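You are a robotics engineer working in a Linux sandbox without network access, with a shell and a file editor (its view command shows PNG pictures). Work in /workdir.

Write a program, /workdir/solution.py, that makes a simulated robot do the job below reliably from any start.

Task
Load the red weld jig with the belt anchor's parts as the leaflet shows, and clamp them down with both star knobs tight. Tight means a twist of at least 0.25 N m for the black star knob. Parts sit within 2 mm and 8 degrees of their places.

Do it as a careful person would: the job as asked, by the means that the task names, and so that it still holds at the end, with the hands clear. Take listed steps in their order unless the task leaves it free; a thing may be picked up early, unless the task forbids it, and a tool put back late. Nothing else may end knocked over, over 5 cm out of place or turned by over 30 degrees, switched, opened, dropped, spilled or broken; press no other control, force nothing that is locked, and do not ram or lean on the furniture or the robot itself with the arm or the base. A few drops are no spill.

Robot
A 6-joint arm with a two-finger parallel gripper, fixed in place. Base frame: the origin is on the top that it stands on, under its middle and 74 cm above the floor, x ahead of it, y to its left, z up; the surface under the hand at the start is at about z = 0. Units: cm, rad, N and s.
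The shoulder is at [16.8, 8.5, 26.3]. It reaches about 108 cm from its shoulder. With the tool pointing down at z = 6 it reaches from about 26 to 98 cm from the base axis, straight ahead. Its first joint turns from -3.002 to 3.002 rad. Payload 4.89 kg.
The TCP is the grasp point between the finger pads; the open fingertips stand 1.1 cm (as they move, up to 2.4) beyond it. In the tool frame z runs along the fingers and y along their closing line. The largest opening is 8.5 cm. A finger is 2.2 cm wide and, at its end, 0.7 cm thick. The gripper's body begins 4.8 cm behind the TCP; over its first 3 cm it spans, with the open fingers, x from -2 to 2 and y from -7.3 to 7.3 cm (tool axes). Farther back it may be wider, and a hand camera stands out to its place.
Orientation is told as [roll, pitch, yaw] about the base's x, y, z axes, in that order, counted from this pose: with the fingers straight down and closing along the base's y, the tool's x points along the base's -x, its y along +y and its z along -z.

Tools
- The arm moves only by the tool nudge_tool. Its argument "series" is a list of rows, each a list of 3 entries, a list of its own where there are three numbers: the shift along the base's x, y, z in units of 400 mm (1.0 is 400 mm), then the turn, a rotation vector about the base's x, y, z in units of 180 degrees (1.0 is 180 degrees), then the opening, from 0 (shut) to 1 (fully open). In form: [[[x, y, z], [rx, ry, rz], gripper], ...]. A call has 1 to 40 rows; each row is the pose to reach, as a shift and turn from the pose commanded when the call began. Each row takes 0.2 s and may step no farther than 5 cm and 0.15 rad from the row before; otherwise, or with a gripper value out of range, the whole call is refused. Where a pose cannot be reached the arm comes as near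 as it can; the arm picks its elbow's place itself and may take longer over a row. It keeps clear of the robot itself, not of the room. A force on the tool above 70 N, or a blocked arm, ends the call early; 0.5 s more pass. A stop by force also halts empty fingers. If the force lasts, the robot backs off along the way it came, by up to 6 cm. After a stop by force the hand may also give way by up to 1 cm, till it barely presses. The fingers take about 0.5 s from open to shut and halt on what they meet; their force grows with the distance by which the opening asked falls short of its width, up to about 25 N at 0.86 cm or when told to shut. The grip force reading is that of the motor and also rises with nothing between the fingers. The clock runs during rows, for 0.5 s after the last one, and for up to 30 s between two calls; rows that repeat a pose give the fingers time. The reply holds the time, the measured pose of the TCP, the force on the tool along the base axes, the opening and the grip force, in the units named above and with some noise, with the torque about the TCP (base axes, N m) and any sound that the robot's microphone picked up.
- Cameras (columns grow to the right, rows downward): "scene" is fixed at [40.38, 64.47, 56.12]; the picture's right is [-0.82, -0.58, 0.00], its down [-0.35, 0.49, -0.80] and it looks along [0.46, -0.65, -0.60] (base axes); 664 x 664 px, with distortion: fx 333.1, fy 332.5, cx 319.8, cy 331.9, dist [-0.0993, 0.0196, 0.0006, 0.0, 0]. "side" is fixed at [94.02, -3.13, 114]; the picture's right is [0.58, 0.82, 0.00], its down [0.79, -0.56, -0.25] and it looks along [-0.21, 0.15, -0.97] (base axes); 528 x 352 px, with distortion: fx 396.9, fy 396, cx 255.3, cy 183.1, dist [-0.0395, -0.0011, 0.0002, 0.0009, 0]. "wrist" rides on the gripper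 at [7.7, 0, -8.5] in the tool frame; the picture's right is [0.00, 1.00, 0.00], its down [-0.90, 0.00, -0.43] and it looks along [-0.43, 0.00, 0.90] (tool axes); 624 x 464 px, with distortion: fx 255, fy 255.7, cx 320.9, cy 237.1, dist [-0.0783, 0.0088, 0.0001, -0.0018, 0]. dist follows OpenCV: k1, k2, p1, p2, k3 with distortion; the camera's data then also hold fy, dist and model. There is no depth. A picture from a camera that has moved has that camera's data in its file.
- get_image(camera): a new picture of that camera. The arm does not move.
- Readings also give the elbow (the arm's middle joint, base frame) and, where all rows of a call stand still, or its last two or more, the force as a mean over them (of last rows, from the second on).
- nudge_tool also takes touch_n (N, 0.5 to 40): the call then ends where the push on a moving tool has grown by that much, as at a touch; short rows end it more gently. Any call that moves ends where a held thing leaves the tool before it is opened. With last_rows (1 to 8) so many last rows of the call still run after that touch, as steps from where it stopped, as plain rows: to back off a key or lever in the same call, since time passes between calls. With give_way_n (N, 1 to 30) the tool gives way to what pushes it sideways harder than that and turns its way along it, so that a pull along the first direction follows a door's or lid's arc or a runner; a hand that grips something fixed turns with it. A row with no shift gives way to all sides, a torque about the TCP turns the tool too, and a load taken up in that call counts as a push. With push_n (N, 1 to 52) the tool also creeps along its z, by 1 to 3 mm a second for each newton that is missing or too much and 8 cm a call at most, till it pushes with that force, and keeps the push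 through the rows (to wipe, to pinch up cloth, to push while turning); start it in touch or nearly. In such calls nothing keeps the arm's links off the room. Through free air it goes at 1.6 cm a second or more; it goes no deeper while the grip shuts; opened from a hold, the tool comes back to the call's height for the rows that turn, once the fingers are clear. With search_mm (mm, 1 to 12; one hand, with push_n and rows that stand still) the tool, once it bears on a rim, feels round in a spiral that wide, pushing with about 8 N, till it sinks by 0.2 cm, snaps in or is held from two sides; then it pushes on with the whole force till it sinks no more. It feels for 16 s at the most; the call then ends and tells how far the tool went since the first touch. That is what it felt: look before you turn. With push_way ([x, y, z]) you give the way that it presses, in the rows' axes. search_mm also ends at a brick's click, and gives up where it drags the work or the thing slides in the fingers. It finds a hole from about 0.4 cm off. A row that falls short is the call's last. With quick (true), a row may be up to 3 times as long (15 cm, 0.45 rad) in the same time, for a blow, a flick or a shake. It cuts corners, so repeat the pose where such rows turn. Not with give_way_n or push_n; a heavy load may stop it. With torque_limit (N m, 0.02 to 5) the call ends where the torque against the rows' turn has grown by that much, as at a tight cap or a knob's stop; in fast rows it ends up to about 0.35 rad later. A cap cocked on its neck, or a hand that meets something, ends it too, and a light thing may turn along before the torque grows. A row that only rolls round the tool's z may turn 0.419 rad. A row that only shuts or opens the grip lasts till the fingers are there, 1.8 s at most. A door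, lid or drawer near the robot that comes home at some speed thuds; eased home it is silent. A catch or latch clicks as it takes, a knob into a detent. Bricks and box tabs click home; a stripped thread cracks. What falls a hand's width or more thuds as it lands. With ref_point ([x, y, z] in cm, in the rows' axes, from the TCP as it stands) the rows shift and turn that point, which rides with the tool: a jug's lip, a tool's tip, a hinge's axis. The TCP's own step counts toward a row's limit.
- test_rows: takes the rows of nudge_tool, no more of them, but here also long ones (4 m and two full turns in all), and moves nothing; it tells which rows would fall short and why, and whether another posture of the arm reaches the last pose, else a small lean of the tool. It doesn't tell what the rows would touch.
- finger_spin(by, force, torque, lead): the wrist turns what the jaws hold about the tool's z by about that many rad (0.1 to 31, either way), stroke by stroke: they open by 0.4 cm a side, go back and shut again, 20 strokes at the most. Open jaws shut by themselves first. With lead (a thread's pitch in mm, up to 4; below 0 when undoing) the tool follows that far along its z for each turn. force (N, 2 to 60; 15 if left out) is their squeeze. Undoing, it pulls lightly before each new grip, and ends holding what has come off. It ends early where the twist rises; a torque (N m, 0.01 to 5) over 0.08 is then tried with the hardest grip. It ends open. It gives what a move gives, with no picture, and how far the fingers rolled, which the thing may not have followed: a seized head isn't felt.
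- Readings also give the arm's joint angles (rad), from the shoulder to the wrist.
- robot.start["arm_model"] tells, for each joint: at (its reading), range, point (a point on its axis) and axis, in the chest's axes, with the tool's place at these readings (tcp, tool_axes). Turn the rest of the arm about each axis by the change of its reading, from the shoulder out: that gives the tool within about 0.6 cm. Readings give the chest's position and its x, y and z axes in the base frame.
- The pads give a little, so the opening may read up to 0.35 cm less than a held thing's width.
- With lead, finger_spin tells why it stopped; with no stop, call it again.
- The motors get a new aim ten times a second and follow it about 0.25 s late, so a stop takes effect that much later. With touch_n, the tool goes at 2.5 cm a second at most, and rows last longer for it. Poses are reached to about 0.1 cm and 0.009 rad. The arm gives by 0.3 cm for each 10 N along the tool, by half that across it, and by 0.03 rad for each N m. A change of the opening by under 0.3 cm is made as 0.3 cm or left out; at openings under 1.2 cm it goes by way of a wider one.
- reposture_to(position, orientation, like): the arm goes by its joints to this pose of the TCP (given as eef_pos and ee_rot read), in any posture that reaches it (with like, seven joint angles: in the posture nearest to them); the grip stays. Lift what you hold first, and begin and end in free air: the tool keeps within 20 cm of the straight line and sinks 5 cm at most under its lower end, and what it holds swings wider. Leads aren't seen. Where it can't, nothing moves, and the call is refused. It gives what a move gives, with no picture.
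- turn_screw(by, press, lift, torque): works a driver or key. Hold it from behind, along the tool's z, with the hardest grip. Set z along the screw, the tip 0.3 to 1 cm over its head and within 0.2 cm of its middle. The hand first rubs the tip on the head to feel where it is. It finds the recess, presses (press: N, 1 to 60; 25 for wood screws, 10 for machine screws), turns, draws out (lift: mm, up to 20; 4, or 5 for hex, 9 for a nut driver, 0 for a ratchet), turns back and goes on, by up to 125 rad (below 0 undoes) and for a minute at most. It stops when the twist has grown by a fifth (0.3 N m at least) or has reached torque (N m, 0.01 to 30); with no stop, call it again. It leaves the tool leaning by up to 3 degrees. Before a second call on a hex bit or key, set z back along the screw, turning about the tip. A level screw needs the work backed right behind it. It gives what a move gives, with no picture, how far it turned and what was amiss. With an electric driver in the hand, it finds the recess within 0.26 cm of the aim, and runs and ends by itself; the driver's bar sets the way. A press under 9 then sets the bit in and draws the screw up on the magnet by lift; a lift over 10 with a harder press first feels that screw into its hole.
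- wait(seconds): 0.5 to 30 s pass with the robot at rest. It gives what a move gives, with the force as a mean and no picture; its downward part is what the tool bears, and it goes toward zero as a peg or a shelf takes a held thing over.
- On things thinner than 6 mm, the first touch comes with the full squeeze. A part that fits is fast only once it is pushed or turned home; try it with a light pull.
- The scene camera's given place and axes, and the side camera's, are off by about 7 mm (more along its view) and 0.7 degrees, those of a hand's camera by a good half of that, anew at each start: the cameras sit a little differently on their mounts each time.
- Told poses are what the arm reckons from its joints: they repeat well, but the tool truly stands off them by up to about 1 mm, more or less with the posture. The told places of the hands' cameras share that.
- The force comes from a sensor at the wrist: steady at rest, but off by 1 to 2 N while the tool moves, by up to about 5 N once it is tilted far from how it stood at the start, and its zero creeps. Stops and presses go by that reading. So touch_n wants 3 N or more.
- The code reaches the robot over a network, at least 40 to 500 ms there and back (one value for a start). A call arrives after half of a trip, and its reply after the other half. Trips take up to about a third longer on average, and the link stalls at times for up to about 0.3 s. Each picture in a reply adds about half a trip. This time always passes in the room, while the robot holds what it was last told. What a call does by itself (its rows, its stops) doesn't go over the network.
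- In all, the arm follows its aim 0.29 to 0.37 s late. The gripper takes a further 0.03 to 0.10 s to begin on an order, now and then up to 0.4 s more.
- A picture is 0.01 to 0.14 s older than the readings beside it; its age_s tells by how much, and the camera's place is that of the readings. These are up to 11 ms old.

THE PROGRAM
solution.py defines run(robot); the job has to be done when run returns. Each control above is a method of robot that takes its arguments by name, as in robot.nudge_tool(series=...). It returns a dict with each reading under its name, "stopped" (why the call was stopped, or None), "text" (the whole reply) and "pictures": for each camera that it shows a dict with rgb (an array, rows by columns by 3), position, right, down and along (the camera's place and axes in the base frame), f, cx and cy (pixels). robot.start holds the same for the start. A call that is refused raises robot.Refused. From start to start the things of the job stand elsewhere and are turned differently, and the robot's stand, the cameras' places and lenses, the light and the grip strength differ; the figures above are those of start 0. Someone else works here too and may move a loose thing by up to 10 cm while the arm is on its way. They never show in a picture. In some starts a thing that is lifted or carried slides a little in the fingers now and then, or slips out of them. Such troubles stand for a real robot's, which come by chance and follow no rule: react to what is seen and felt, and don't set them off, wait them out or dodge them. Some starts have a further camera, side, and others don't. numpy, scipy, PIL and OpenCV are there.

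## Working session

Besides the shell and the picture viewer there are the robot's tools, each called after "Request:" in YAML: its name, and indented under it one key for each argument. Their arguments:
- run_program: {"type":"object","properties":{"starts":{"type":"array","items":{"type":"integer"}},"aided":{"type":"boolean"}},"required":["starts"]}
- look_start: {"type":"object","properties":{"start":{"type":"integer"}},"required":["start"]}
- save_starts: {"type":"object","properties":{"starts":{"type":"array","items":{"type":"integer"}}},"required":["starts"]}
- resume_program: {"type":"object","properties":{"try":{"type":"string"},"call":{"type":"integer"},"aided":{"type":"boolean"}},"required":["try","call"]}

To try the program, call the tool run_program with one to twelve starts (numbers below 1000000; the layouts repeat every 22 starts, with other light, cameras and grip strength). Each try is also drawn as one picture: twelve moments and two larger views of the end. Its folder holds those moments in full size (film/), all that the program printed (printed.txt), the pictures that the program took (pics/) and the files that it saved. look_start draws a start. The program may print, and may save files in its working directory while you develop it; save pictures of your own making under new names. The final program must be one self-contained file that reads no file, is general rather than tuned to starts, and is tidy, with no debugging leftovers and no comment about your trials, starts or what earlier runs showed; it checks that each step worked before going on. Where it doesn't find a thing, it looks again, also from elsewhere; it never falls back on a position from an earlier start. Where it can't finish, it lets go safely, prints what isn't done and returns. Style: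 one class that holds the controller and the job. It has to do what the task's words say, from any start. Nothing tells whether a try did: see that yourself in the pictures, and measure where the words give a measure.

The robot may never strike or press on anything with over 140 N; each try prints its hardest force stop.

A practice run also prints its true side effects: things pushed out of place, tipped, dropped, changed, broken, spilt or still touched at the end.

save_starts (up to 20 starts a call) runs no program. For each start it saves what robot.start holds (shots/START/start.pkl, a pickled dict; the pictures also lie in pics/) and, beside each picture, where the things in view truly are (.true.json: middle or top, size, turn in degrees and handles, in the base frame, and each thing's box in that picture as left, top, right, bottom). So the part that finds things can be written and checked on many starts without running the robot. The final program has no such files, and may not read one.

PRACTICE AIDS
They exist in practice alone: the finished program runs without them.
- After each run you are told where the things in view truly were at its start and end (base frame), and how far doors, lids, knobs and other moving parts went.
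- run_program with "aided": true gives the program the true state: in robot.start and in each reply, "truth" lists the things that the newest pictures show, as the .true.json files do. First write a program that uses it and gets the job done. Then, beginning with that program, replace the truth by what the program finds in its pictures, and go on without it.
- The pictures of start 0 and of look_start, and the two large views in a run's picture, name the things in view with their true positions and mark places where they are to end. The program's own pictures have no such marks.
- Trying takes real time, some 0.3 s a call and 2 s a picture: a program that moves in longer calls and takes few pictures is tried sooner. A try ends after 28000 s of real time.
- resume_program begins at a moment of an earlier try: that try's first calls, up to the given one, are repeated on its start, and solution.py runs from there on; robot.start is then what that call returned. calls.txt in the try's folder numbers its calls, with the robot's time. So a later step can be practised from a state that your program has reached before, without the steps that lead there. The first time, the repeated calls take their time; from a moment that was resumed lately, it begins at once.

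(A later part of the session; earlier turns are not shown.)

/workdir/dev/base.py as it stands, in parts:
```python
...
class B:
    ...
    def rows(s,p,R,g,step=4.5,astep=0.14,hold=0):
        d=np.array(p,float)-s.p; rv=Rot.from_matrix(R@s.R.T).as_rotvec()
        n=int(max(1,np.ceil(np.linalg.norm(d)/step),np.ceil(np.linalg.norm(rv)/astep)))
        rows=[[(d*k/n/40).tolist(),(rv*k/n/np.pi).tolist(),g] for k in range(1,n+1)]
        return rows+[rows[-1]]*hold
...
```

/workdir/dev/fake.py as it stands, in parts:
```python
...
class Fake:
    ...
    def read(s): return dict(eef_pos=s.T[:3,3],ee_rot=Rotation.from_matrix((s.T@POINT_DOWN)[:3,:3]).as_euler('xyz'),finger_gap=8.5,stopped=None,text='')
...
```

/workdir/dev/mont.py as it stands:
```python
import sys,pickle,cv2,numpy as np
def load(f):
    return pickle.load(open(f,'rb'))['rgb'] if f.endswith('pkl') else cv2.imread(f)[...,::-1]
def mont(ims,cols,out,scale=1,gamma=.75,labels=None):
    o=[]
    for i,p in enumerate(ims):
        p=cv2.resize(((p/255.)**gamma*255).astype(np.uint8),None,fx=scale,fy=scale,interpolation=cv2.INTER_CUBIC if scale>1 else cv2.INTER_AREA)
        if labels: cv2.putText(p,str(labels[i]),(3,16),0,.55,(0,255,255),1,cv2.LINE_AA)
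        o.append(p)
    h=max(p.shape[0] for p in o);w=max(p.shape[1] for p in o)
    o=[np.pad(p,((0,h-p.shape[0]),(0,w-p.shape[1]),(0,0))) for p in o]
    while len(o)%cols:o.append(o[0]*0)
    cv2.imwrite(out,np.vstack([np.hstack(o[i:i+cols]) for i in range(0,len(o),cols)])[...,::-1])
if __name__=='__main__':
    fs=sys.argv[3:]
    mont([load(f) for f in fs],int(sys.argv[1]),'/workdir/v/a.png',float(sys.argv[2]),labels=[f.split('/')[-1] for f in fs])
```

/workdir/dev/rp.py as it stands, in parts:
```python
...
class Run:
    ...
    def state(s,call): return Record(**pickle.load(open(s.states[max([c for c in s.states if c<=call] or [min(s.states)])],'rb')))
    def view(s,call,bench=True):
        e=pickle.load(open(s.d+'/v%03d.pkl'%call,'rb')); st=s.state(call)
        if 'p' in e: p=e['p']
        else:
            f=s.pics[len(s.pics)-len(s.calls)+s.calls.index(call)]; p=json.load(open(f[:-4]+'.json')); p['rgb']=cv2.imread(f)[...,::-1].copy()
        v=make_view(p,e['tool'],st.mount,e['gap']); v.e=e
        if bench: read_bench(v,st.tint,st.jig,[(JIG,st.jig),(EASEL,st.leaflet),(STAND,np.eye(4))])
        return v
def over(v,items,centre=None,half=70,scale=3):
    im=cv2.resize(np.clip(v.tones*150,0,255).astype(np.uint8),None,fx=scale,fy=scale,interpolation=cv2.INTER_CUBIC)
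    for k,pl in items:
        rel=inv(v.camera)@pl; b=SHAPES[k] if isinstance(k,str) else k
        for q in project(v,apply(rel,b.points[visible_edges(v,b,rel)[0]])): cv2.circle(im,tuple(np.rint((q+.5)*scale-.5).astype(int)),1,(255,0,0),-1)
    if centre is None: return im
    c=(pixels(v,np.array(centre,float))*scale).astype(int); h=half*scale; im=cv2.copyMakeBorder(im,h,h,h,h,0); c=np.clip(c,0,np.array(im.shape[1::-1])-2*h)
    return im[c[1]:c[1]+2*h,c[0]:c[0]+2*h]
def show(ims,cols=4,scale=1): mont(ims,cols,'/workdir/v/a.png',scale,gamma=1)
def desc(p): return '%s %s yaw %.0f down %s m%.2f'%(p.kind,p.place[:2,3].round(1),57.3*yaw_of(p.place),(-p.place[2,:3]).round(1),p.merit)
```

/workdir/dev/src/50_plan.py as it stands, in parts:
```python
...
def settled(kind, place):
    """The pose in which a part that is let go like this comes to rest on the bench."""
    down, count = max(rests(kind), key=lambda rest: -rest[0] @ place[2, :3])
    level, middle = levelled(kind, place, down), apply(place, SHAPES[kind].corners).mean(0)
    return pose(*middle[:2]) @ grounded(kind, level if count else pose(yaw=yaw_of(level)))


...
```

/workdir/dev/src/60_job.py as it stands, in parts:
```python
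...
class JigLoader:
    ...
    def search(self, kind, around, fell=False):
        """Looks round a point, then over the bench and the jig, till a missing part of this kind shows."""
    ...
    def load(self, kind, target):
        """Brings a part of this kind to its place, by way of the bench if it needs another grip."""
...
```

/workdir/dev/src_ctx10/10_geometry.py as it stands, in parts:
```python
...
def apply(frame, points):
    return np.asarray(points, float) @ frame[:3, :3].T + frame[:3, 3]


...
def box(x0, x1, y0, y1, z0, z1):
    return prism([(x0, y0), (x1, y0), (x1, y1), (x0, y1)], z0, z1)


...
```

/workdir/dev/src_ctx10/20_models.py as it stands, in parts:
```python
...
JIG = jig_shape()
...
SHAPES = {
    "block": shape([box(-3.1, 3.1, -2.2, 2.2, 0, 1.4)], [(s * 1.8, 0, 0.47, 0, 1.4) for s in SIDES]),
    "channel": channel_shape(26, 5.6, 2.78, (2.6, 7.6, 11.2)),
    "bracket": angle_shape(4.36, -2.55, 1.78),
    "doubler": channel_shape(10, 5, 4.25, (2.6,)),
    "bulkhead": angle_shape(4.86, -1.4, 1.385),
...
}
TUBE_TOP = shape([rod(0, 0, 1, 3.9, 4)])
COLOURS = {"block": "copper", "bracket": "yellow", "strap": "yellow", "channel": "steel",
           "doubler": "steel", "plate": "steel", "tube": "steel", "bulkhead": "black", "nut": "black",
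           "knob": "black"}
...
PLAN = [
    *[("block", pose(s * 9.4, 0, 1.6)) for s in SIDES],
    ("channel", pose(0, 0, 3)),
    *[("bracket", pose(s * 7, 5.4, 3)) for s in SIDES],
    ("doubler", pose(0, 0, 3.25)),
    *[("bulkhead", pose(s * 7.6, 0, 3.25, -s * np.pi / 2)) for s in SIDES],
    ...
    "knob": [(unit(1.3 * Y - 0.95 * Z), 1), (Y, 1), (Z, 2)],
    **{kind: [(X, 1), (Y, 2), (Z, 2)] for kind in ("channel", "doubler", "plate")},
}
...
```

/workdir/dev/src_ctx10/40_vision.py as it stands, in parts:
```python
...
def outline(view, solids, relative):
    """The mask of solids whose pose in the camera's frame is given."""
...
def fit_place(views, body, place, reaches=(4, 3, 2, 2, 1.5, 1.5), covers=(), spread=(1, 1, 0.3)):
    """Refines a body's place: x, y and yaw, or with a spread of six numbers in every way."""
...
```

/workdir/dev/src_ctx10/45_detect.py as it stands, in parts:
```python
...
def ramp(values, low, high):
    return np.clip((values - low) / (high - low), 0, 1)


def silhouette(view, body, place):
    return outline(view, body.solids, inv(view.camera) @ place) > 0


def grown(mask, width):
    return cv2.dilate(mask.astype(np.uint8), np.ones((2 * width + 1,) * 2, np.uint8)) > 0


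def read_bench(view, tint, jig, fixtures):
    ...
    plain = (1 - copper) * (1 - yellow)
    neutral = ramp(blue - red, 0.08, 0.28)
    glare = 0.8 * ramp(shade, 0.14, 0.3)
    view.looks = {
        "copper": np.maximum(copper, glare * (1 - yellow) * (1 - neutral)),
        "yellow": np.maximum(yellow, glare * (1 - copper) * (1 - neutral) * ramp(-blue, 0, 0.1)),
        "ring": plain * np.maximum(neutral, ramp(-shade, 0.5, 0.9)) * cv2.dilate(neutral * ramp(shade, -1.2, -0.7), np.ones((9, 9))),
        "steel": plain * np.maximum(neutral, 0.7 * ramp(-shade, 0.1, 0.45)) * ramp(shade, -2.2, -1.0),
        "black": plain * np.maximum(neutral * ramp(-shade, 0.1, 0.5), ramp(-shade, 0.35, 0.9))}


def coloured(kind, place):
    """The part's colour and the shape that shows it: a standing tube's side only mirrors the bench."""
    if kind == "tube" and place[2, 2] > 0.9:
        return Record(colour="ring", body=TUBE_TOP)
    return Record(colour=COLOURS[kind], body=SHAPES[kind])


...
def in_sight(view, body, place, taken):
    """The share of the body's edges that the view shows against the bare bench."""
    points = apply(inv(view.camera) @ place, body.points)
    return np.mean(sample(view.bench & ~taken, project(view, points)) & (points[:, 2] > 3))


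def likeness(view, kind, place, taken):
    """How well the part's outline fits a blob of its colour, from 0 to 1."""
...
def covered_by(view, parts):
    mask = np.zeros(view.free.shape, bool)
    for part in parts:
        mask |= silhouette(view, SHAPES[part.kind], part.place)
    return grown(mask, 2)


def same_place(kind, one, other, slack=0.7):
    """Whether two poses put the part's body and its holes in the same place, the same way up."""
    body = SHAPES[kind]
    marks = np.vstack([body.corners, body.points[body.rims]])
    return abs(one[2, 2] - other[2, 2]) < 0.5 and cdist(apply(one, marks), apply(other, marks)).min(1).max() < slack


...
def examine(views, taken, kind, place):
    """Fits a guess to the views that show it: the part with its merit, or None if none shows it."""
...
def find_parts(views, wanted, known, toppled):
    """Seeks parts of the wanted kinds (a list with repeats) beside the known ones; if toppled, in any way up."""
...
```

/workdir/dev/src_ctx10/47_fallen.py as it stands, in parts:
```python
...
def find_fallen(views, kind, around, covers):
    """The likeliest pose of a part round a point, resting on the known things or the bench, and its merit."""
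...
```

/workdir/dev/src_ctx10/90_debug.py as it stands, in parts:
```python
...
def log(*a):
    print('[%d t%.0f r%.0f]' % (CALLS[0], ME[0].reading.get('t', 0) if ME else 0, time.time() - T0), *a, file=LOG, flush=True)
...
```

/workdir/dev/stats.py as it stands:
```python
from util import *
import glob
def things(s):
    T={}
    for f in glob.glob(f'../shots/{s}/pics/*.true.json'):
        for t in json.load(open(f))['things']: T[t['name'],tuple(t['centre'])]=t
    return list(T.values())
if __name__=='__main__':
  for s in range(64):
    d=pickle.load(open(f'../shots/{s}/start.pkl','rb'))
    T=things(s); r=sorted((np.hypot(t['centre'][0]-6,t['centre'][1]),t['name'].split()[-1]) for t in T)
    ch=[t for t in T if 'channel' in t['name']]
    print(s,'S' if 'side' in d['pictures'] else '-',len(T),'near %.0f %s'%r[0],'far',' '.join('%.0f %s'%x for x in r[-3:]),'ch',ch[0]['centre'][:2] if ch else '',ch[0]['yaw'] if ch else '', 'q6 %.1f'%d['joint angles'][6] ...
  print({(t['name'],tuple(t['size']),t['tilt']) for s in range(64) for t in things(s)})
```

```bash
cd /workdir/dev; head -12 ds.py; cat > t69.py <<'E'
from rp import *
R=Run('042_start110'); st=R.state(200); print([c for c in R.calls if 170<c<312])
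V={c:R.view(c) for c in R.calls if 189<c<304}
four=[V[c] for c in V if 214<c<=222]
covers=[(JIG,st.jig),*((SHAPES[p.kind],p.place) for p in st.loaded+st.loose)]
t=time.time(); T,m=find_fallen(four,'doubler',apply(st.jig,[-24,2,0]),covers); print(m,time.time()-t)
T=settled('doubler',T); T=fit_place(four,SHAPES['doubler'],T)[0]; pickle.dump(T,open('/tmp/T110.pkl','wb'))
ims=[]
for c,v in V.items():
    tk=covered_by(v,st.loose); sh=in_sight(v,SHAPES['doubler'],T,tk)
    if sh>0.45:
        print(c,'dist %.0f share %.2f like %.2f sup %.2f'%(norm((v.camera-T)[:3,3]),sh,likeness(v,'doubler',T,tk),fit_place([v],SHAPES['doubler'],T,(2,1.5),v.fixtures,(0.1,0.1,0.02))[1]))
        if len(ims)<16:
            ims.append(over(v,[],T[:3,3],80,2)); w=Record(**vars(v)); w.tones=np.dstack([v.looks['steel']*1.7]*3); ims.append(over(w,[],T[:3,3],80,2))
show(ims,4)
E
python3 t69.py
```

```text
import pickle,glob,sys,numpy as np
exec(''.join(open(f).read()+'\n\n' for f in sorted(glob.glob('/workdir/dev/src/[0-5]*.py'))))
def load(s,pat='*'):
    d=f'/workdir/runs/008_start{s}'
    cal=pickle.load(open(d+'/cal.pkl','rb')); V=[]
    for f in sorted(glob.glob(d+f'/[0-9][0-9]{pat}.pkl')):
        e=pickle.load(open(f,'rb')); v=make_view(e['p'],e['tool'],cal['mount'],e['gap']); v.name=f.split('/')[-1][:-4]; v.rgb=e['p']['rgb']; V.append(v)
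    return cal,V
def pic(v): return np.clip(v.tones**2*130,0,255).astype(np.uint8)
from stats import things
KIND={'channel':'channel','doubler':'doubler','plate':'plate','block':'block','bulkhead':'bulkhead','bracket':'bracket','tube':'tube','nut':'nut','clamp':'strap'}
def truth(s):
[171, 173, 175, 177, 179, 191, 193, 195, 197, 199, 201, 203, 205, 207, 210, 212, 214, 216, 218, 220, 222, 224, 226, 228, 230, 232, 234, 236, 238, 240, 242, 244, 246, 248, 250, 252, 254, 256, 258, 260, 262, 264, 266, 268, 270, 272, 274, 276, 278, 280, 282, 284, 286, 288, 290, 292, 294, 296, 298, 300, 302, 304, 306, 308, 310]Traceback (most recent call last):
  File "/workdir/dev/t69.py", line 6, in <module>
    t=time.time(); T,m=find_fallen(four,'doubler',apply(st.jig,[-24,2,0]),covers); print(m,time.time()-t)
      ^^^^
NameError: name 'time' is not defined. Did you forget to import 'time'?
```

View /workdir/v/a.png

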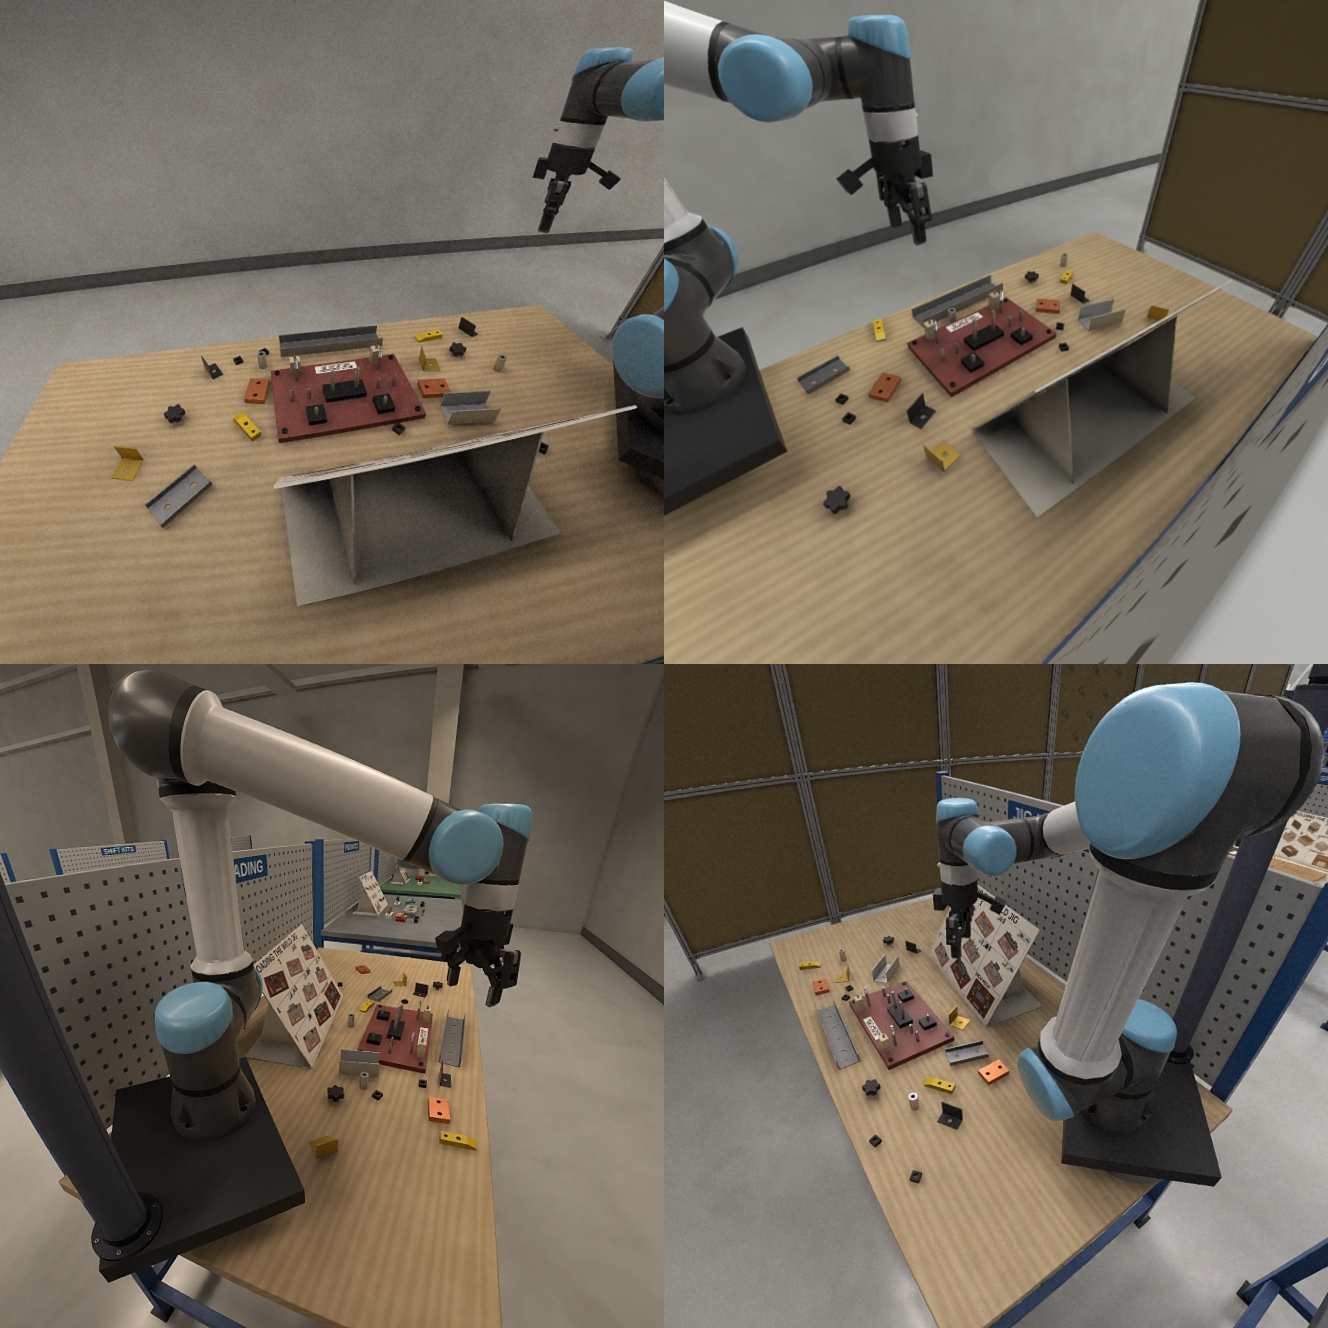

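```bash
cd /workdir/dev; sed -i '1a import time' t69.py; python3 t69.py
```

```text
[171, 173, 175, 177, 179, 191, 193, 195, 197, 199, 201, 203, 205, 207, 210, 212, 214, 216, 218, 220, 222, 224, 226, 228, 230, 232, 234, 236, 238, 240, 242, 244, 246, 248, 250, 252, 254, 256, 258, 260, 262, 264, 266, 268, 270, 272, 274, 276, 278, 280, 282, 284, 286, 288, 290, 292, 294, 296, 298, 300, 302, 304, 306, 308, 310]
0.5090577699215066 11.116032123565674
191 dist 25 share 1.00 like 0.35 sup 0.66
193 dist 25 share 0.83 like 0.35 sup 0.53
195 dist 25 share 0.83 like 0.36 sup 0.53
197 dist 25 share 1.00 like 0.26 sup 0.68
199 dist 25 share 1.00 like 0.39 sup 0.53
201 dist 25 share 0.96 like 0.36 sup 0.57
203 dist 32 share 0.89 like 0.21 sup 0.71
205 dist 28 share 0.91 like 0.33 sup 0.45
207 dist 20 share 1.00 like 0.28 sup 0.66
210 dist 24 share 0.95 like 0.25 sup 0.57
212 dist 35 share 0.91 like 0.24 sup 0.55
214 dist 31 share 0.70 like 0.30 sup 0.45
216 dist 22 share 0.61 like 0.10 sup 0.64
218 dist 29 share 1.00 like 0.34 sup 0.54
220 dist 38 share 0.70 like 0.45 sup 0.49
222 dist 33 share 0.88 like 0.46 sup 0.44
226 dist 37 share 0.86 like 0.27 sup 0.57
228 dist 47 share 0.90 like 0.49 sup 0.64
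230 dist 39 share 0.89 like 0.42 sup 0.50
246 dist 46 share 0.89 like 0.48 sup 0.47
252 dist 48 share 0.80 like 0.44 sup 0.56
280 dist 46 share 0.92 like 0.49 sup 0.56
282 dist 35 share 0.89 like 0.41 sup 0.41
286 dist 33 share 0.73 like 0.29 sup 0.47
288 dist 45 share 0.46 like 0.50 sup 0.55
290 dist 40 share 0.87 like 0.47 sup 0.45
292 dist 42 share 0.83 like 0.39 sup 0.50
294 dist 47 share 0.94 like 0.50 sup 0.60
298 dist 29 share 1.00 like 0.33 sup 0.55
300 dist 38 share 0.71 like 0.44 sup 0.51
302 dist 33 share 0.88 like 0.45 sup 0.45
```

View /workdir/v/a.png

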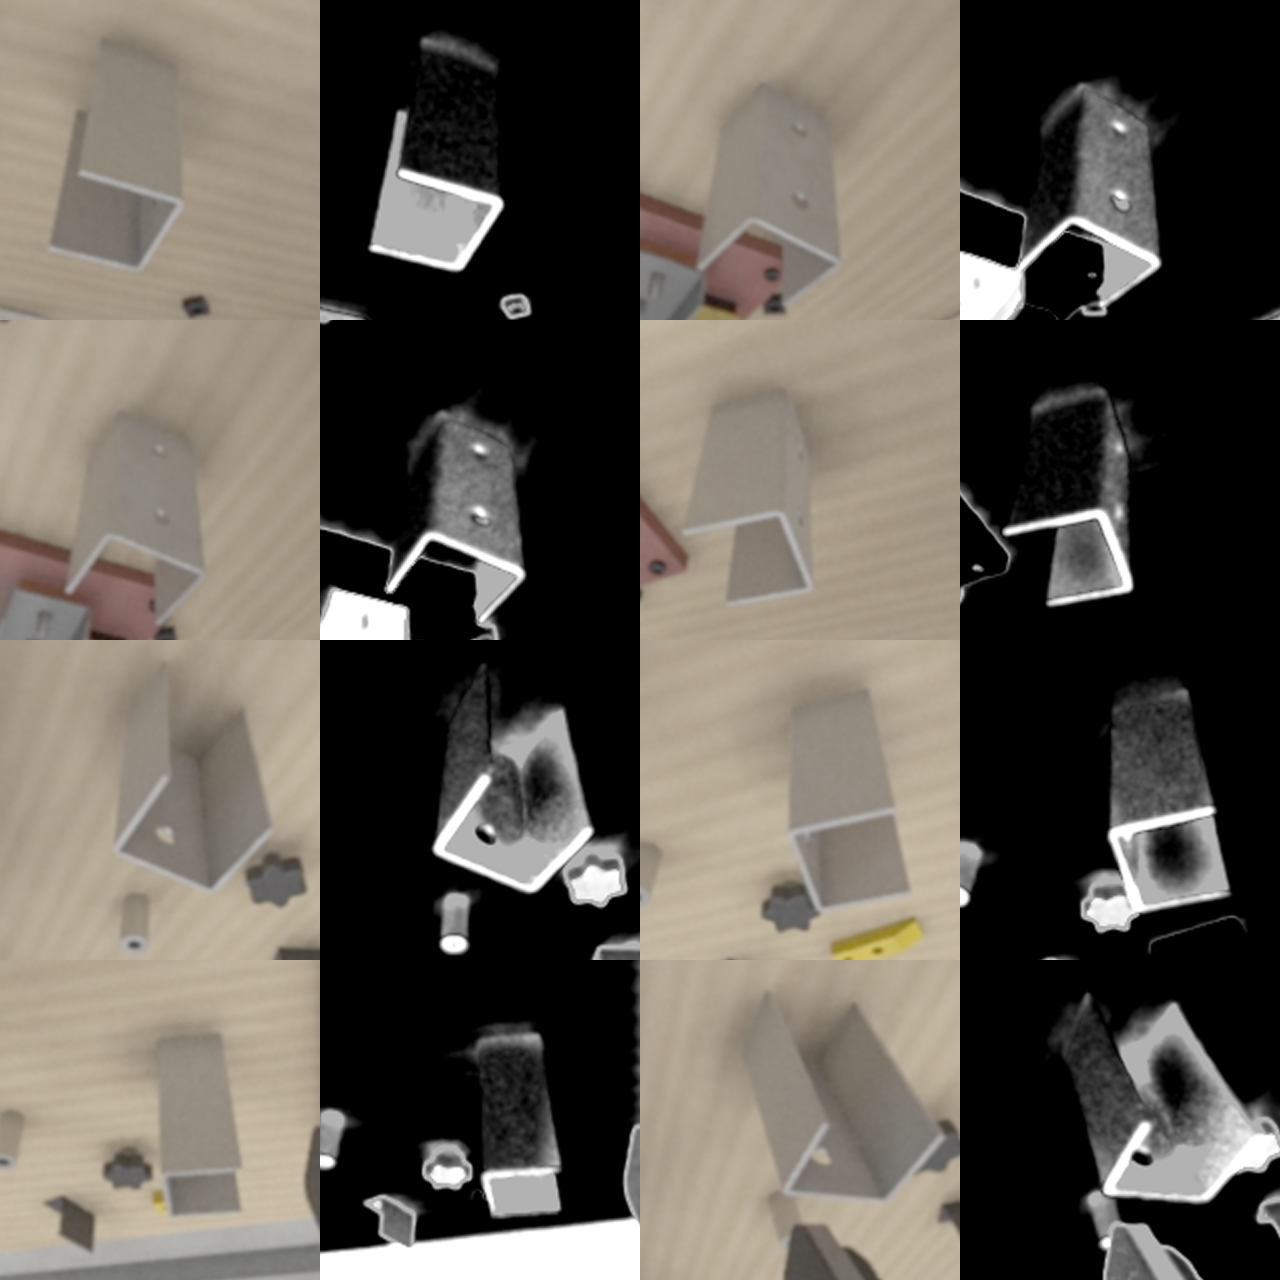

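```bash
cd /workdir/dev; cat > t70.py <<'E'
from rp import *
import time
# outer walls of the upright doubler in survey views, against the wood round it
for name in sorted(glob.glob('/workdir/runs/04[12]_*')):
    R=Run(os.path.basename(name)); st=R.state(0); d=[p for p in st.loose if p.kind=='doubler'][0]; rows=[]
    for c in [c for c in R.calls if 11<c<=23]:
        v=R.view(c); tk=covered_by(v,[p for p in st.loose if p is not d])
        if in_sight(v,SHAPES['doubler'],d.place,tk)<0.9 or norm((v.camera-d.place)[:3,3])>50: continue
        eye=apply(inv(d.place),v.camera[:3,3]); s=np.sign(eye[1])
        if abs(eye[1])<8: continue
        m=outline(v,[box(-4.5,4.5,s*2.49,s*2.5,0.6,3.6)],inv(v.camera)@d.place)>0
        full=silhouette(v,SHAPES['doubler'],d.place); ring=grown(full,14)&~grown(full,4)&v.bench&~tk
        x=(v.colours[...,2]-st.tint[1])-(v.colours[...,1]-st.tint[0]); wood=v.bench&~covered_by(v,st.loose)
        rows.append([np.median(x[m]),np.median(x[ring]),x[ring].std(),np.median(v.colours[m,0])-np.median(v.colours[ring,0]),np.median(v.looks['steel'][m]),np.percentile(x[wood],95)])
    print(name[-12:],'warmth %.2f'%(st.tint[0]-st.tint[1]),len(rows),np.round(np.mean(rows,0),2) if rows else '')
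E
python3 t70.py 2>&1 | grep -v Warn
```

```text
/041_start74 warmth 0.30 3 [ 0.08 -0.02  0.02 -0.33  0.33  0.02]
/041_start83 warmth 0.40 1 [ 0.06 -0.01  0.02 -0.36  0.29  0.04]
/041_start84 warmth 0.38 1 [ 0.06 -0.01  0.02 -0.26  0.18  0.04]
/041_start85 warmth 0.40 2 [ 0.11  0.    0.02 -0.34  0.28  0.04]
/041_start86 warmth 0.45 1 [ 0.08 -0.01  0.02 -0.3   0.21  0.04]
/041_start87 warmth 0.45 2 [ 0.06 -0.02  0.02 -0.52  0.18  0.02]
/041_start88 warmth 0.44 0 
/041_start89 warmth 0.40 0 
/041_start90 warmth 0.52 0 
/041_start91 warmth 0.42 1 [ 0.1   0.01  0.02 -0.4   0.12  0.04]
/041_start92 warmth 0.42 2 [ 0.08  0.    0.02 -0.41  0.31  0.03]
041_start998 warmth 0.40 3 [ 0.06 -0.03  0.02 -0.31  0.27  0.02]
042_start100 warmth 0.38 1 [ 0.11 -0.01  0.02 -0.56  0.62  0.06]
042_start101 warmth 0.44 1 [ 0.1   0.01  0.02 -0.38  0.15  0.04]
042_start107 warmth 0.45 2 [ 0.07  0.    0.02 -0.31  0.15  0.04]
042_start108 warmth 0.49 2 [ 0.07 -0.01  0.02 -0.33  0.13  0.05]
042_start110 warmth 0.38 0 
/042_start93 warmth 0.36 1 [ 0.07 -0.01  0.02 -0.22  0.12  0.03]
/042_start94 warmth 0.48 2 [ 0.06  0.    0.02 -0.47  0.29  0.04]
/042_start95 warmth 0.42 2 [ 0.1   0.    0.02 -0.06  0.14  0.04]
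/042_start96 warmth 0.28 3 [ 0.08 -0.01  0.02 -0.3   0.31  0.02]
/042_start97 warmth 0.38 1 [ 0.05 -0.02  0.02 -0.36  0.18  0.04]
/042_start98 warmth 0.34 0 
/042_start99 warmth 0.37 0 
```

```bash
cd /workdir/dev; python3 - <<'E'
p='src/45_detect.py'; s=open(p).read()
s=s.replace('''        "black": plain * np.maximum(neutral * ramp(-shade, 0.1, 0.5), ramp(-shade, 0.35, 0.9))}
''','''        "black": plain * np.maximum(neutral * ramp(-shade, 0.1, 0.5), ramp(-shade, 0.35, 0.9))}
    greyer = cv2.blur(blue - red, (3, 3)) - np.median((blue - red)[wooden] if wooden.any() else 0)
    view.looks["mirror"] = np.maximum(view.looks["steel"], plain * ramp(greyer, 0.025, 0.065) * ramp(shade, -2.2, -1.0))
''')
s=s.replace('''    """The part's colour and the shape that shows it: a standing tube's side only mirrors the bench."""
    if kind == "tube" and place[2, 2] > 0.9:
        return Record(colour="ring", body=TUBE_TOP)
    return Record(colour=COLOURS[kind], body=SHAPES[kind])
''','''    """The part's colour and the shape that shows it: upright steel mirrors the bench."""
    if kind == "tube" and place[2, 2] > 0.9:
        return Record(colour="ring", body=TUBE_TOP)
    on_end = kind in CHANNELS and abs(place[2, 0]) > 0.9
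    return Record(colour="mirror" if on_end else COLOURS[kind], body=SHAPES[kind])
''')
open(p,'w').write(s)
p='src/20_models.py'; s=open(p).read()
s=s.replace('''    **{kind: [(X, 1), (Y, 2), (Z, 2)] for kind in ("channel", "doubler", "plate")},''','''    **{kind: [(X, 1), (Y, 2), (Z, 2)] for kind in CHANNELS},''')
s=s.replace('''TUBE_TOP = shape''','''CHANNELS = ("channel", "doubler", "plate")
TUBE_TOP = shape''')
open(p,'w').write(s)
E
cat > t71.py <<'E'
from rp import *
import time
R=Run('042_start110'); st=R.state(200); T=pickle.load(open('/tmp/T110.pkl','rb')); ims=[]
for cs in ((191,193),(195,197,199,201),(203,205),(207,210),(212,214),(216,218,220,222),(224,226),(228,230),(232,234),(248,250),(252,254)):
    V=[R.view(c) for c in cs]; t=time.time(); f=find_parts(V,['doubler'],st.loose,True)
    print(cs,'%.1fs'%(time.time()-t),[(desc(p),same_place('doubler',p.place,T,0.3)) for p in f],['%.2f'%likeness(v,'doubler',T,covered_by(v,st.loose)) for v in V])
    if len(ims)<12:
        w=Record(**vars(V[0])); w.tones=np.dstack([V[0].looks['mirror']*1.7*V[0].bench]*3); ims+=[over(V[0],[('doubler',p.place) for p in f],scale=1),over(w,[],scale=1)]
show(ims,4,0.5)
E
python3 t71.py
```

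```text
(191, 193) 0.5s [('doubler [44.1  3.9] yaw 38 down [ 1. -0. -0.] m0.55', np.True_)] ['0.93', '0.93']
(195, 197, 199, 201) 0.8s [('doubler [44.1  3.9] yaw 38 down [ 1. -0. -0.] m0.53', np.True_)] ['0.90', '0.92', '0.82', '0.89']
(203, 205) 0.5s [('doubler [44.1  3.8] yaw 38 down [ 1. -0. -0.] m0.51', np.True_)] ['0.86', '0.81']
(207, 210) 0.4s [('doubler [44.   3.8] yaw 38 down [ 1. -0. -0.] m0.46', np.True_)] ['0.57', '0.93']
(212, 214) 0.4s [('doubler [44.1  3.9] yaw 37 down [ 1. -0. -0.] m0.47', np.True_)] ['0.91', '0.90']
(216, 218, 220, 222) 1.1s [('doubler [44.   3.9] yaw 38 down [ 1. -0. -0.] m0.41', np.True_)] ['0.59', '0.87', '0.74', '0.81']
(224, 226) 0.2s [('doubler [44.  4.] yaw 36 down [ 1. -0. -0.] m0.55', np.True_)] ['0.00', '0.93']
(228, 230) 0.7s [('doubler [44.1  3.8] yaw 38 down [ 1. -0. -0.] m0.45', np.True_)] ['0.73', '0.84']
(232, 234) 0.1s [] ['0.00', '0.00']
(248, 250) 0.0s [] ['0.00', '0.00']
(252, 254) 0.3s [('doubler [43.6  3.9] yaw 39 down [ 1. -0. -0.] m0.54', np.False_)] ['0.88', '0.00']
```

View /workdir/v/a.png

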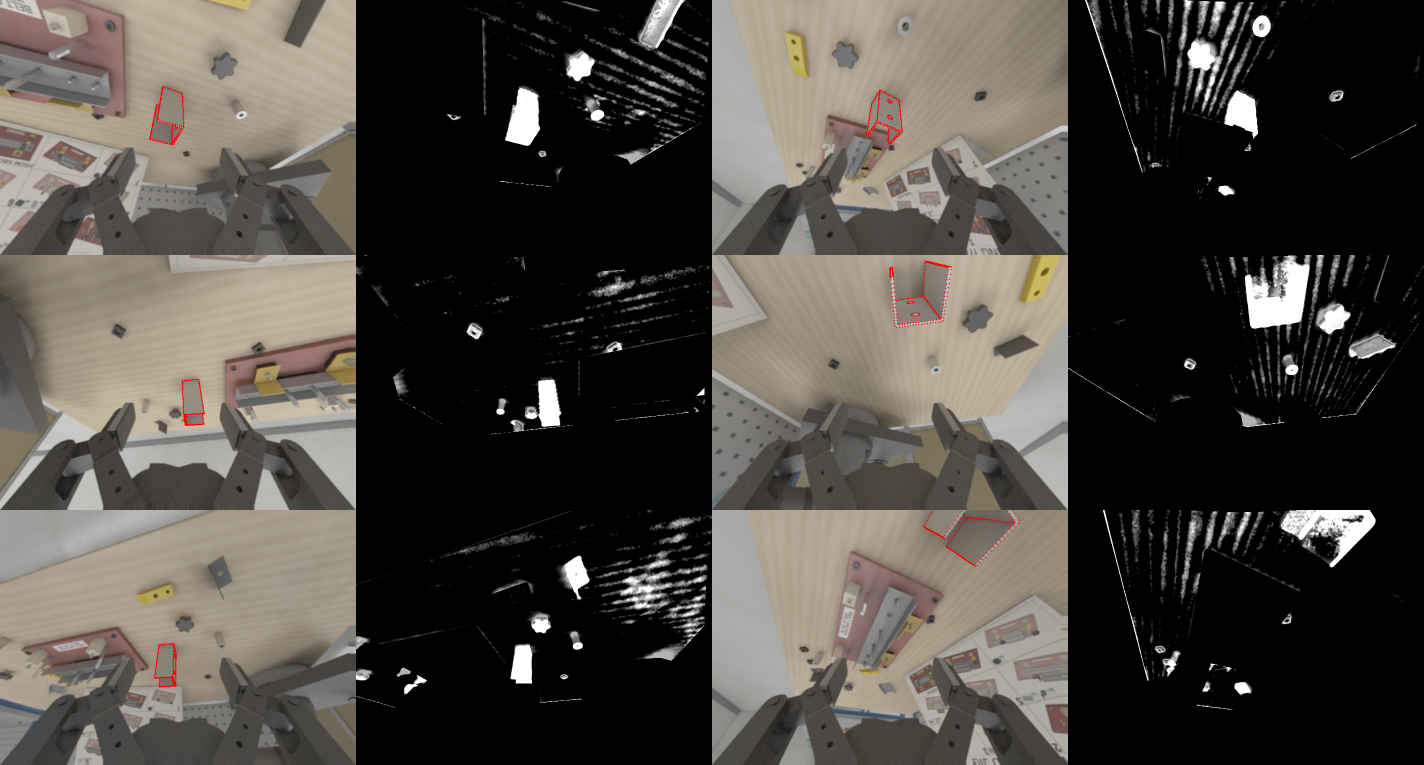

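```bash
cd /workdir/dev; cat > t72.py <<'E'
from rp import *
import rp,ds,time,re
names=[os.path.basename(n) for n in sorted(glob.glob('/workdir/runs/04[12]_*')+glob.glob('/workdir/runs/03[78]_*'))][int(sys.argv[1])::2]
for name in names:
    R=Run(name); st=R.state(0); log=open(R.d+'/log.txt').read(); c0=int(re.search(r'\[(\d+) [^\]]*\]   find 19',log).group(1))
    V=[R.view(c) for c in [c for c in R.calls if c<=c0][-6:]]; out=[]
    for col in ('steel','mirror'):
        for k in CHANNELS: ds.COLOURS[k]=col
        t=time.time(); f=find_parts(V,[k for k,_ in PLAN],[],False)
        ok=sum(any(p.kind==q.kind and norm((p.place-q.place)[:2,3])<0.5 for q in st.loose) for p in f)
        out.append('%s %d/%d %s %.0fs'%(col,ok,len(f),[round(float(p.merit),2) for k in CHANNELS for p in f if p.kind==k],time.time()-t))
    print(name,*out,flush=True)
E
export OMP_NUM_THREADS=1 OPENBLAS_NUM_THREADS=1; (timeout 550 python3 t72.py 0 > /tmp/a.txt 2>&1) & timeout 550 python3 t72.py 1 > /tmp/b.txt 2>&1; wait; cat /tmp/a.txt /tmp/b.txt | cut -c1-150
```

```text
037_start59 steel 19/19 [0.57, 0.38, 0.56] 5s mirror 19/19 [0.52, 0.5, 0.62] 7s
037_start61 steel 18/18 [0.58, 0.61, 0.56] 6s mirror 18/18 [0.58, 0.57, 0.58] 7s
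037_start65 steel 19/19 [0.64, 0.51, 0.53] 7s mirror 19/19 [0.57, 0.57, 0.56] 9s
037_start67 steel 19/19 [0.55, 0.41, 0.54] 8s mirror 19/19 [0.59, 0.52, 0.55] 8s
037_start69 steel 19/19 [0.41, 0.46, 0.49] 7s mirror 18/18 [0.46, 0.43] 7s
037_start71 steel 19/19 [0.57, 0.56, 0.5] 8s mirror 19/19 [0.53, 0.53, 0.5] 8s
038_start60 steel 19/19 [0.58, 0.38, 0.56] 7s mirror 19/19 [0.52, 0.57, 0.55] 8s
038_start73 steel 19/19 [0.49, 0.55, 0.52] 7s mirror 19/19 [0.46, 0.55, 0.54] 7s
038_start75 steel 19/19 [0.53, 0.59, 0.62] 5s mirror 19/19 [0.47, 0.64, 0.65] 6s
038_start77 steel 19/19 [0.62, 0.46, 0.5] 6s mirror 19/19 [0.48, 0.49, 0.49] 6s
038_start79 steel 19/19 [0.58, 0.52, 0.56] 6s mirror 19/19 [0.6, 0.56, 0.55] 7s
038_start81 steel 19/19 [0.54, 0.41, 0.56] 8s mirror 19/19 [0.49, 0.54, 0.6] 9s
041_start74 steel 19/19 [0.62, 0.54, 0.58] 6s mirror 19/19 [0.61, 0.51, 0.54] 8s
041_start84 steel 19/19 [0.59, 0.53, 0.57] 8s mirror 19/19 [0.56, 0.6, 0.62] 9s
041_start86 steel 19/19 [0.53, 0.53, 0.53] 7s mirror 19/19 [0.49, 0.58, 0.55] 7s
041_start88 steel 19/19 [0.64, 0.61, 0.57] 6s mirror 19/19 [0.58, 0.64, 0.6] 6s
041_start90 steel 19/19 [0.64, 0.59, 0.59] 8s mirror 19/19 [0.64, 0.52, 0.66] 9s
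041_start92 steel 19/19 [0.58, 0.39, 0.51] 8s mirror 19/19 [0.49, 0.52, 0.53] 9s
042_start100 steel 19/19 [0.52, 0.61, 0.53] 7s mirror 19/19 [0.5, 0.66, 0.55] 8s
042_start107 steel 19/19 [0.53, 0.49, 0.57] 5s mirror 19/19 [0.51, 0.52, 0.58] 6s
042_start110 steel 19/19 [0.54, 0.54, 0.49] 6s mirror 19/19 [0.49, 0.55, 0.52] 6s
042_start94 steel 19/19 [0.64, 0.59, 0.58] 6s mirror 19/19 [0.66, 0.62, 0.62] 6s
042_start96 steel 19/19 [0.54, 0.48, 0.55] 6s mirror 19/19 [0.5, 0.47, 0.51] 6s
042_start98 steel 19/19 [0.57, 0.53, 0.5] 8s mirror 19/19 [0.57, 0.54, 0.53] 9s
037_start60 steel 19/19 [0.59, 0.39, 0.55] 7s mirror 19/19 [0.52, 0.58, 0.55] 8s
037_start62 steel 19/19 [0.56, 0.49, 0.52] 6s mirror 19/19 [0.51, 0.5, 0.54] 7s
037_start66 steel 19/19 [0.6, 0.57, 0.51] 6s mirror 19/19 [0.58, 0.51, 0.52] 6s
037_start68 steel 19/19 [0.57, 0.58, 0.56] 7s mirror 19/19 [0.54, 0.58, 0.63] 9s
037_start70 steel 19/19 [0.56, 0.37, 0.48] 7s mirror 19/19 [0.45, 0.51, 0.49] 8s
037_start72 steel 19/19 [0.56, 0.48, 0.46] 6s mirror 19/19 [0.47, 0.47, 0.5] 6s
038_start70 steel 19/19 [0.56, 0.37, 0.48] 7s mirror 19/19 [0.45, 0.49, 0.5] 8s
Traceback (most recent call last):
  File "/workdir/dev/t72.py", line 5, in <module>
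    R=Run(name); st=R.state(0); log=open(R.d+'/log.txt').read(); c0=int(re.search(r'\[(\d+) [^\]]*\]   find 19',log).group(1))
                                                                        ^^^^^^^^^^^^^^^^^^^^^^^^^^^^^^^^^^^^^^^^^^^^^^^^^^
AttributeError: 'NoneType' object has no attribute 'group'
```

```bash
cd /workdir/dev; sed -i 's/"doubler": "steel", "plate"/"doubler": "mirror", "plate"/' src/20_models.py; cat > t72.py <<'E'
from rp import *
import rp,ds,time,re
names=[os.path.basename(n) for n in sorted(glob.glob('/workdir/runs/04[12]_*')+glob.glob('/workdir/runs/03[678]_*'))][int(sys.argv[1])::2]
for name in names:
  try:
    R=Run(name); st=R.state(0); log=open(R.d+'/log.txt').read(); c0=int(re.search(r'\[(\d+) [^\]]*\]   find 19',log).group(1))
    V=[R.view(c) for c in [c for c in R.calls if c<=c0][-6:]]; out=[]
    f=find_parts(V,[k for k,_ in PLAN],[],False)
    ok=sum(any(p.kind==q.kind and norm((p.place-q.place)[:2,3])<0.5 for q in st.loose) for p in f)
    close=[]
    for c,k,m in re.findall(r"\[(\d+) [^\]]*\]   seen (doubler|channel|plate) \('([0-9.]+)'",log):
        v=R.view(int(c)); L=[Record(kind=a,place=b) for a,b in v.e['loose']]; p=[q for q in L if q.kind==k][0]; e=examine([v],[covered_by(v,[q for q in L if q is not p])],k,p.place); close.append('%s %s>%.2f'%(k[0],m,e.merit))
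    print(name,'%d/%d %s'%(ok,len(f),[round(float(p.merit),2) for k in CHANNELS for p in f if p.kind==k]),*close,flush=True)
  except Exception as e: print(name,repr(e))
E
export OMP_NUM_THREADS=1 OPENBLAS_NUM_THREADS=1; (timeout 550 python3 t72.py 0 > /tmp/a.txt 2>&1) & timeout 550 python3 t72.py 1 > /tmp/b.txt 2>&1; wait; cat /tmp/a.txt /tmp/b.txt | cut -c1-130
```

```text
036_start43 19/19 [0.54, 0.54, 0.5] c 0.74>0.74 d 0.64>0.56 p 0.67>0.67
036_start46 19/19 [0.62, 0.58, 0.58] c 0.73>0.73
036_start48 19/19 [0.72, 0.63, 0.62] c 0.72>0.72 d 0.50>0.60 d 0.69>0.59 p 0.66>0.66
036_start50 19/19 [0.56, 0.58, 0.55] c 0.73>0.73 d 0.70>0.53 p 0.71>0.71
036_start52 19/19 [0.5, 0.46, 0.55] c 0.72>0.72 d 0.72>0.56 p 0.62>0.62
036_start57 19/19 [0.47, 0.45, 0.35] c 0.56>0.56 d 0.70>0.57 p 0.56>0.56
037_start59 19/19 [0.57, 0.5, 0.56] c 0.72>0.72 d 0.67>0.65 p 0.65>0.65
037_start61 18/18 [0.58, 0.57, 0.56] c 0.71>0.71 d 0.76>0.65 d 0.75>0.66 p 0.69>0.69
037_start65 19/19 [0.64, 0.57, 0.53] c 0.74>0.74 d 0.73>0.62 p 0.70>0.70
037_start67 19/19 [0.55, 0.52, 0.54] c 0.71>0.71 d 0.72>0.63 p 0.61>0.61
037_start69 19/19 [0.41, 0.46, 0.49] c 0.71>0.71 d 0.66>0.48 p 0.61>0.61
037_start71 19/19 [0.57, 0.53, 0.5] c 0.71>0.71 d 0.70>0.52 p 0.64>0.64
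038_start60 19/19 [0.58, 0.57, 0.56] c 0.74>0.74 d 0.73>0.59 p 0.68>0.68
038_start73 19/19 [0.49, 0.55, 0.52] c 0.71>0.71 d 0.77>0.62 p 0.65>0.65 p 0.64>0.64
038_start75 19/19 [0.53, 0.64, 0.62] c 0.69>0.69 d 0.72>0.65 p 0.70>0.70
038_start77 19/19 [0.62, 0.49, 0.5] c 0.71>0.71 d 0.69>0.47 p 0.56>0.56
038_start79 19/19 [0.58, 0.56, 0.56] c 0.61>0.61 d 0.75>0.68 p 0.70>0.70
038_start81 19/19 [0.54, 0.54, 0.56] c 0.71>0.71 d 0.63>0.59 p 0.68>0.68
041_start74 19/19 [0.62, 0.51, 0.58] c 0.70>0.70 d 0.72>0.63 p 0.66>0.66
041_start84 19/19 [0.59, 0.6, 0.57] c 0.69>0.69 d 0.77>0.47 p 0.66>0.66 p 0.67>0.67
041_start86 19/19 [0.53, 0.58, 0.53] c 0.71>0.71 d 0.73>0.56 p 0.64>0.64 p 0.63>0.63
041_start88 19/19 [0.64, 0.64, 0.57] c 0.73>0.73 d 0.71>0.50 p 0.65>0.65
041_start90 19/19 [0.64, 0.52, 0.59] c 0.68>0.68 c 0.67>0.67 d 0.69>0.66 p 0.67>0.67
041_start92 19/19 [0.58, 0.52, 0.51] c 0.69>0.69 d 0.39>0.47 d 0.66>0.54 p 0.60>0.60
042_start100 19/19 [0.52, 0.66, 0.53] c 0.68>0.68 d 0.74>0.66 d 0.73>0.58 p 0.62>0.62 p 0.60>0.60
042_start107 19/19 [0.53, 0.52, 0.57] c 0.69>0.69 d 0.63>0.56 p 0.57>0.57
042_start110 19/19 [0.54, 0.55, 0.49] c 0.68>0.68 d 0.67>0.51 d 0.60>0.50
042_start94 19/19 [0.64, 0.62, 0.58] c 0.72>0.72 d 0.70>0.59 p 0.69>0.69
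042_start96 19/19 [0.54, 0.47, 0.55] c 0.72>0.72 d 0.72>0.60 p 0.64>0.64
042_start98 19/19 [0.57, 0.54, 0.5] c 0.70>0.70 d 0.67>0.57 p 0.70>0.70
036_start45 19/19 [0.57, 0.54, 0.56] c 0.71>0.71 d 0.69>0.66 d 0.76>0.71 p 0.65>0.65
036_start47 19/19 [0.62, 0.6, 0.59] c 0.74>0.74 d 0.68>0.52 p 0.63>0.63
036_start49 19/19 [0.61, 0.56, 0.53] c 0.71>0.71 c 0.69>0.69 d 0.75>0.58 p 0.64>0.64
036_start51 19/19 [0.53, 0.59, 0.55] c 0.71>0.71 d 0.78>0.64 p 0.66>0.66
036_start53 19/19 [0.56, 0.5, 0.62] c 0.70>0.70 d 0.72>0.67 p 0.65>0.65
036_start58 19/19 [0.46, 0.52, 0.46] c 0.60>0.60 c 0.34>0.34 c 0.32>0.32 c 0.61>0.61 d 0.72>0.64 p 0.56>0.56
037_start60 19/19 [0.59, 0.58, 0.55]
037_start62 19/19 [0.56, 0.5, 0.52] c 0.72>0.72 d 0.71>0.43 p 0.58>0.58
037_start66 19/19 [0.6, 0.51, 0.51] c 0.71>0.71 d 0.73>0.50 d 0.72>0.50 p 0.62>0.62
037_start68 19/19 [0.57, 0.58, 0.56] c 0.74>0.74 d 0.70>0.59 d 0.70>0.58 d 0.68>0.65 p 0.50>0.50
037_start70 19/19 [0.56, 0.51, 0.48] c 0.63>0.63 c 0.73>0.73
037_start72 19/19 [0.56, 0.47, 0.46] c 0.69>0.69 d 0.65>0.55 p 0.47>0.47
038_start70 19/19 [0.56, 0.49, 0.48] c 0.73>0.73 d 0.36>0.45 d 0.61>0.48 p 0.58>0.58
038_start74 AttributeError("'NoneType' object has no attribute 'group'")
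038_start76 19/19 [0.52, 0.5, 0.47] c 0.70>0.70 d 0.63>0.53 p 0.69>0.69
038_start78 19/19 [0.51, 0.57, 0.51] c 0.67>0.67 d 0.73>0.58 p 0.62>0.62 p 0.52>0.52
038_start80 19/19 [0.5, 0.57, 0.52] c 0.67>0.67 d 0.75>0.64 d 0.54>0.60 d 0.74>0.64 p 0.62>0.62
038_start82 19/19 [0.57, 0.58, 0.56] c 0.73>0.73 d 0.76>0.62 p 0.71>0.71
041_start83 19/19 [0.62, 0.49, 0.58] c 0.70>0.70 d 0.76>0.62 p 0.68>0.68
041_start85 19/19 [0.55, 0.49, 0.56] c 0.65>0.65 d 0.66>0.60 p 0.59>0.59
041_start87 19/19 [0.56, 0.5, 0.49] c 0.75>0.75 d 0.65>0.56 p 0.68>0.68
041_start89 19/19 [0.62, 0.59, 0.56] c 0.73>0.73 d 0.76>0.70 p 0.65>0.65
041_start91 19/19 [0.54, 0.56, 0.53] c 0.73>0.73 d 0.66>0.51 p 0.61>0.61
041_start998 19/19 [0.61, 0.58, 0.58] c 0.72>0.72 d 0.77>0.64 p 0.67>0.67
042_start101 19/19 [0.6, 0.62, 0.63] c 0.68>0.68 d 0.77>0.66 p 0.73>0.73
042_start108 19/19 [0.5, 0.58, 0.57] c 0.71>0.71 d 0.73>0.57 p 0.57>0.57
042_start93 19/19 [0.67, 0.63, 0.55] c 0.72>0.72 d 0.74>0.60 p 0.65>0.65
042_start95 19/19 [0.55, 0.61, 0.57] c 0.71>0.71 d 0.80>0.66 p 0.70>0.70
042_start97 19/19 [0.46, 0.48, 0.52] c 0.63>0.63 c 0.64>0.64 d 0.68>0.59 p 0.51>0.51
042_start99 19/19 [0.58, 0.49, 0.48] c 0.69>0.69 d 0.73>0.46 p 0.52>0.52
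```

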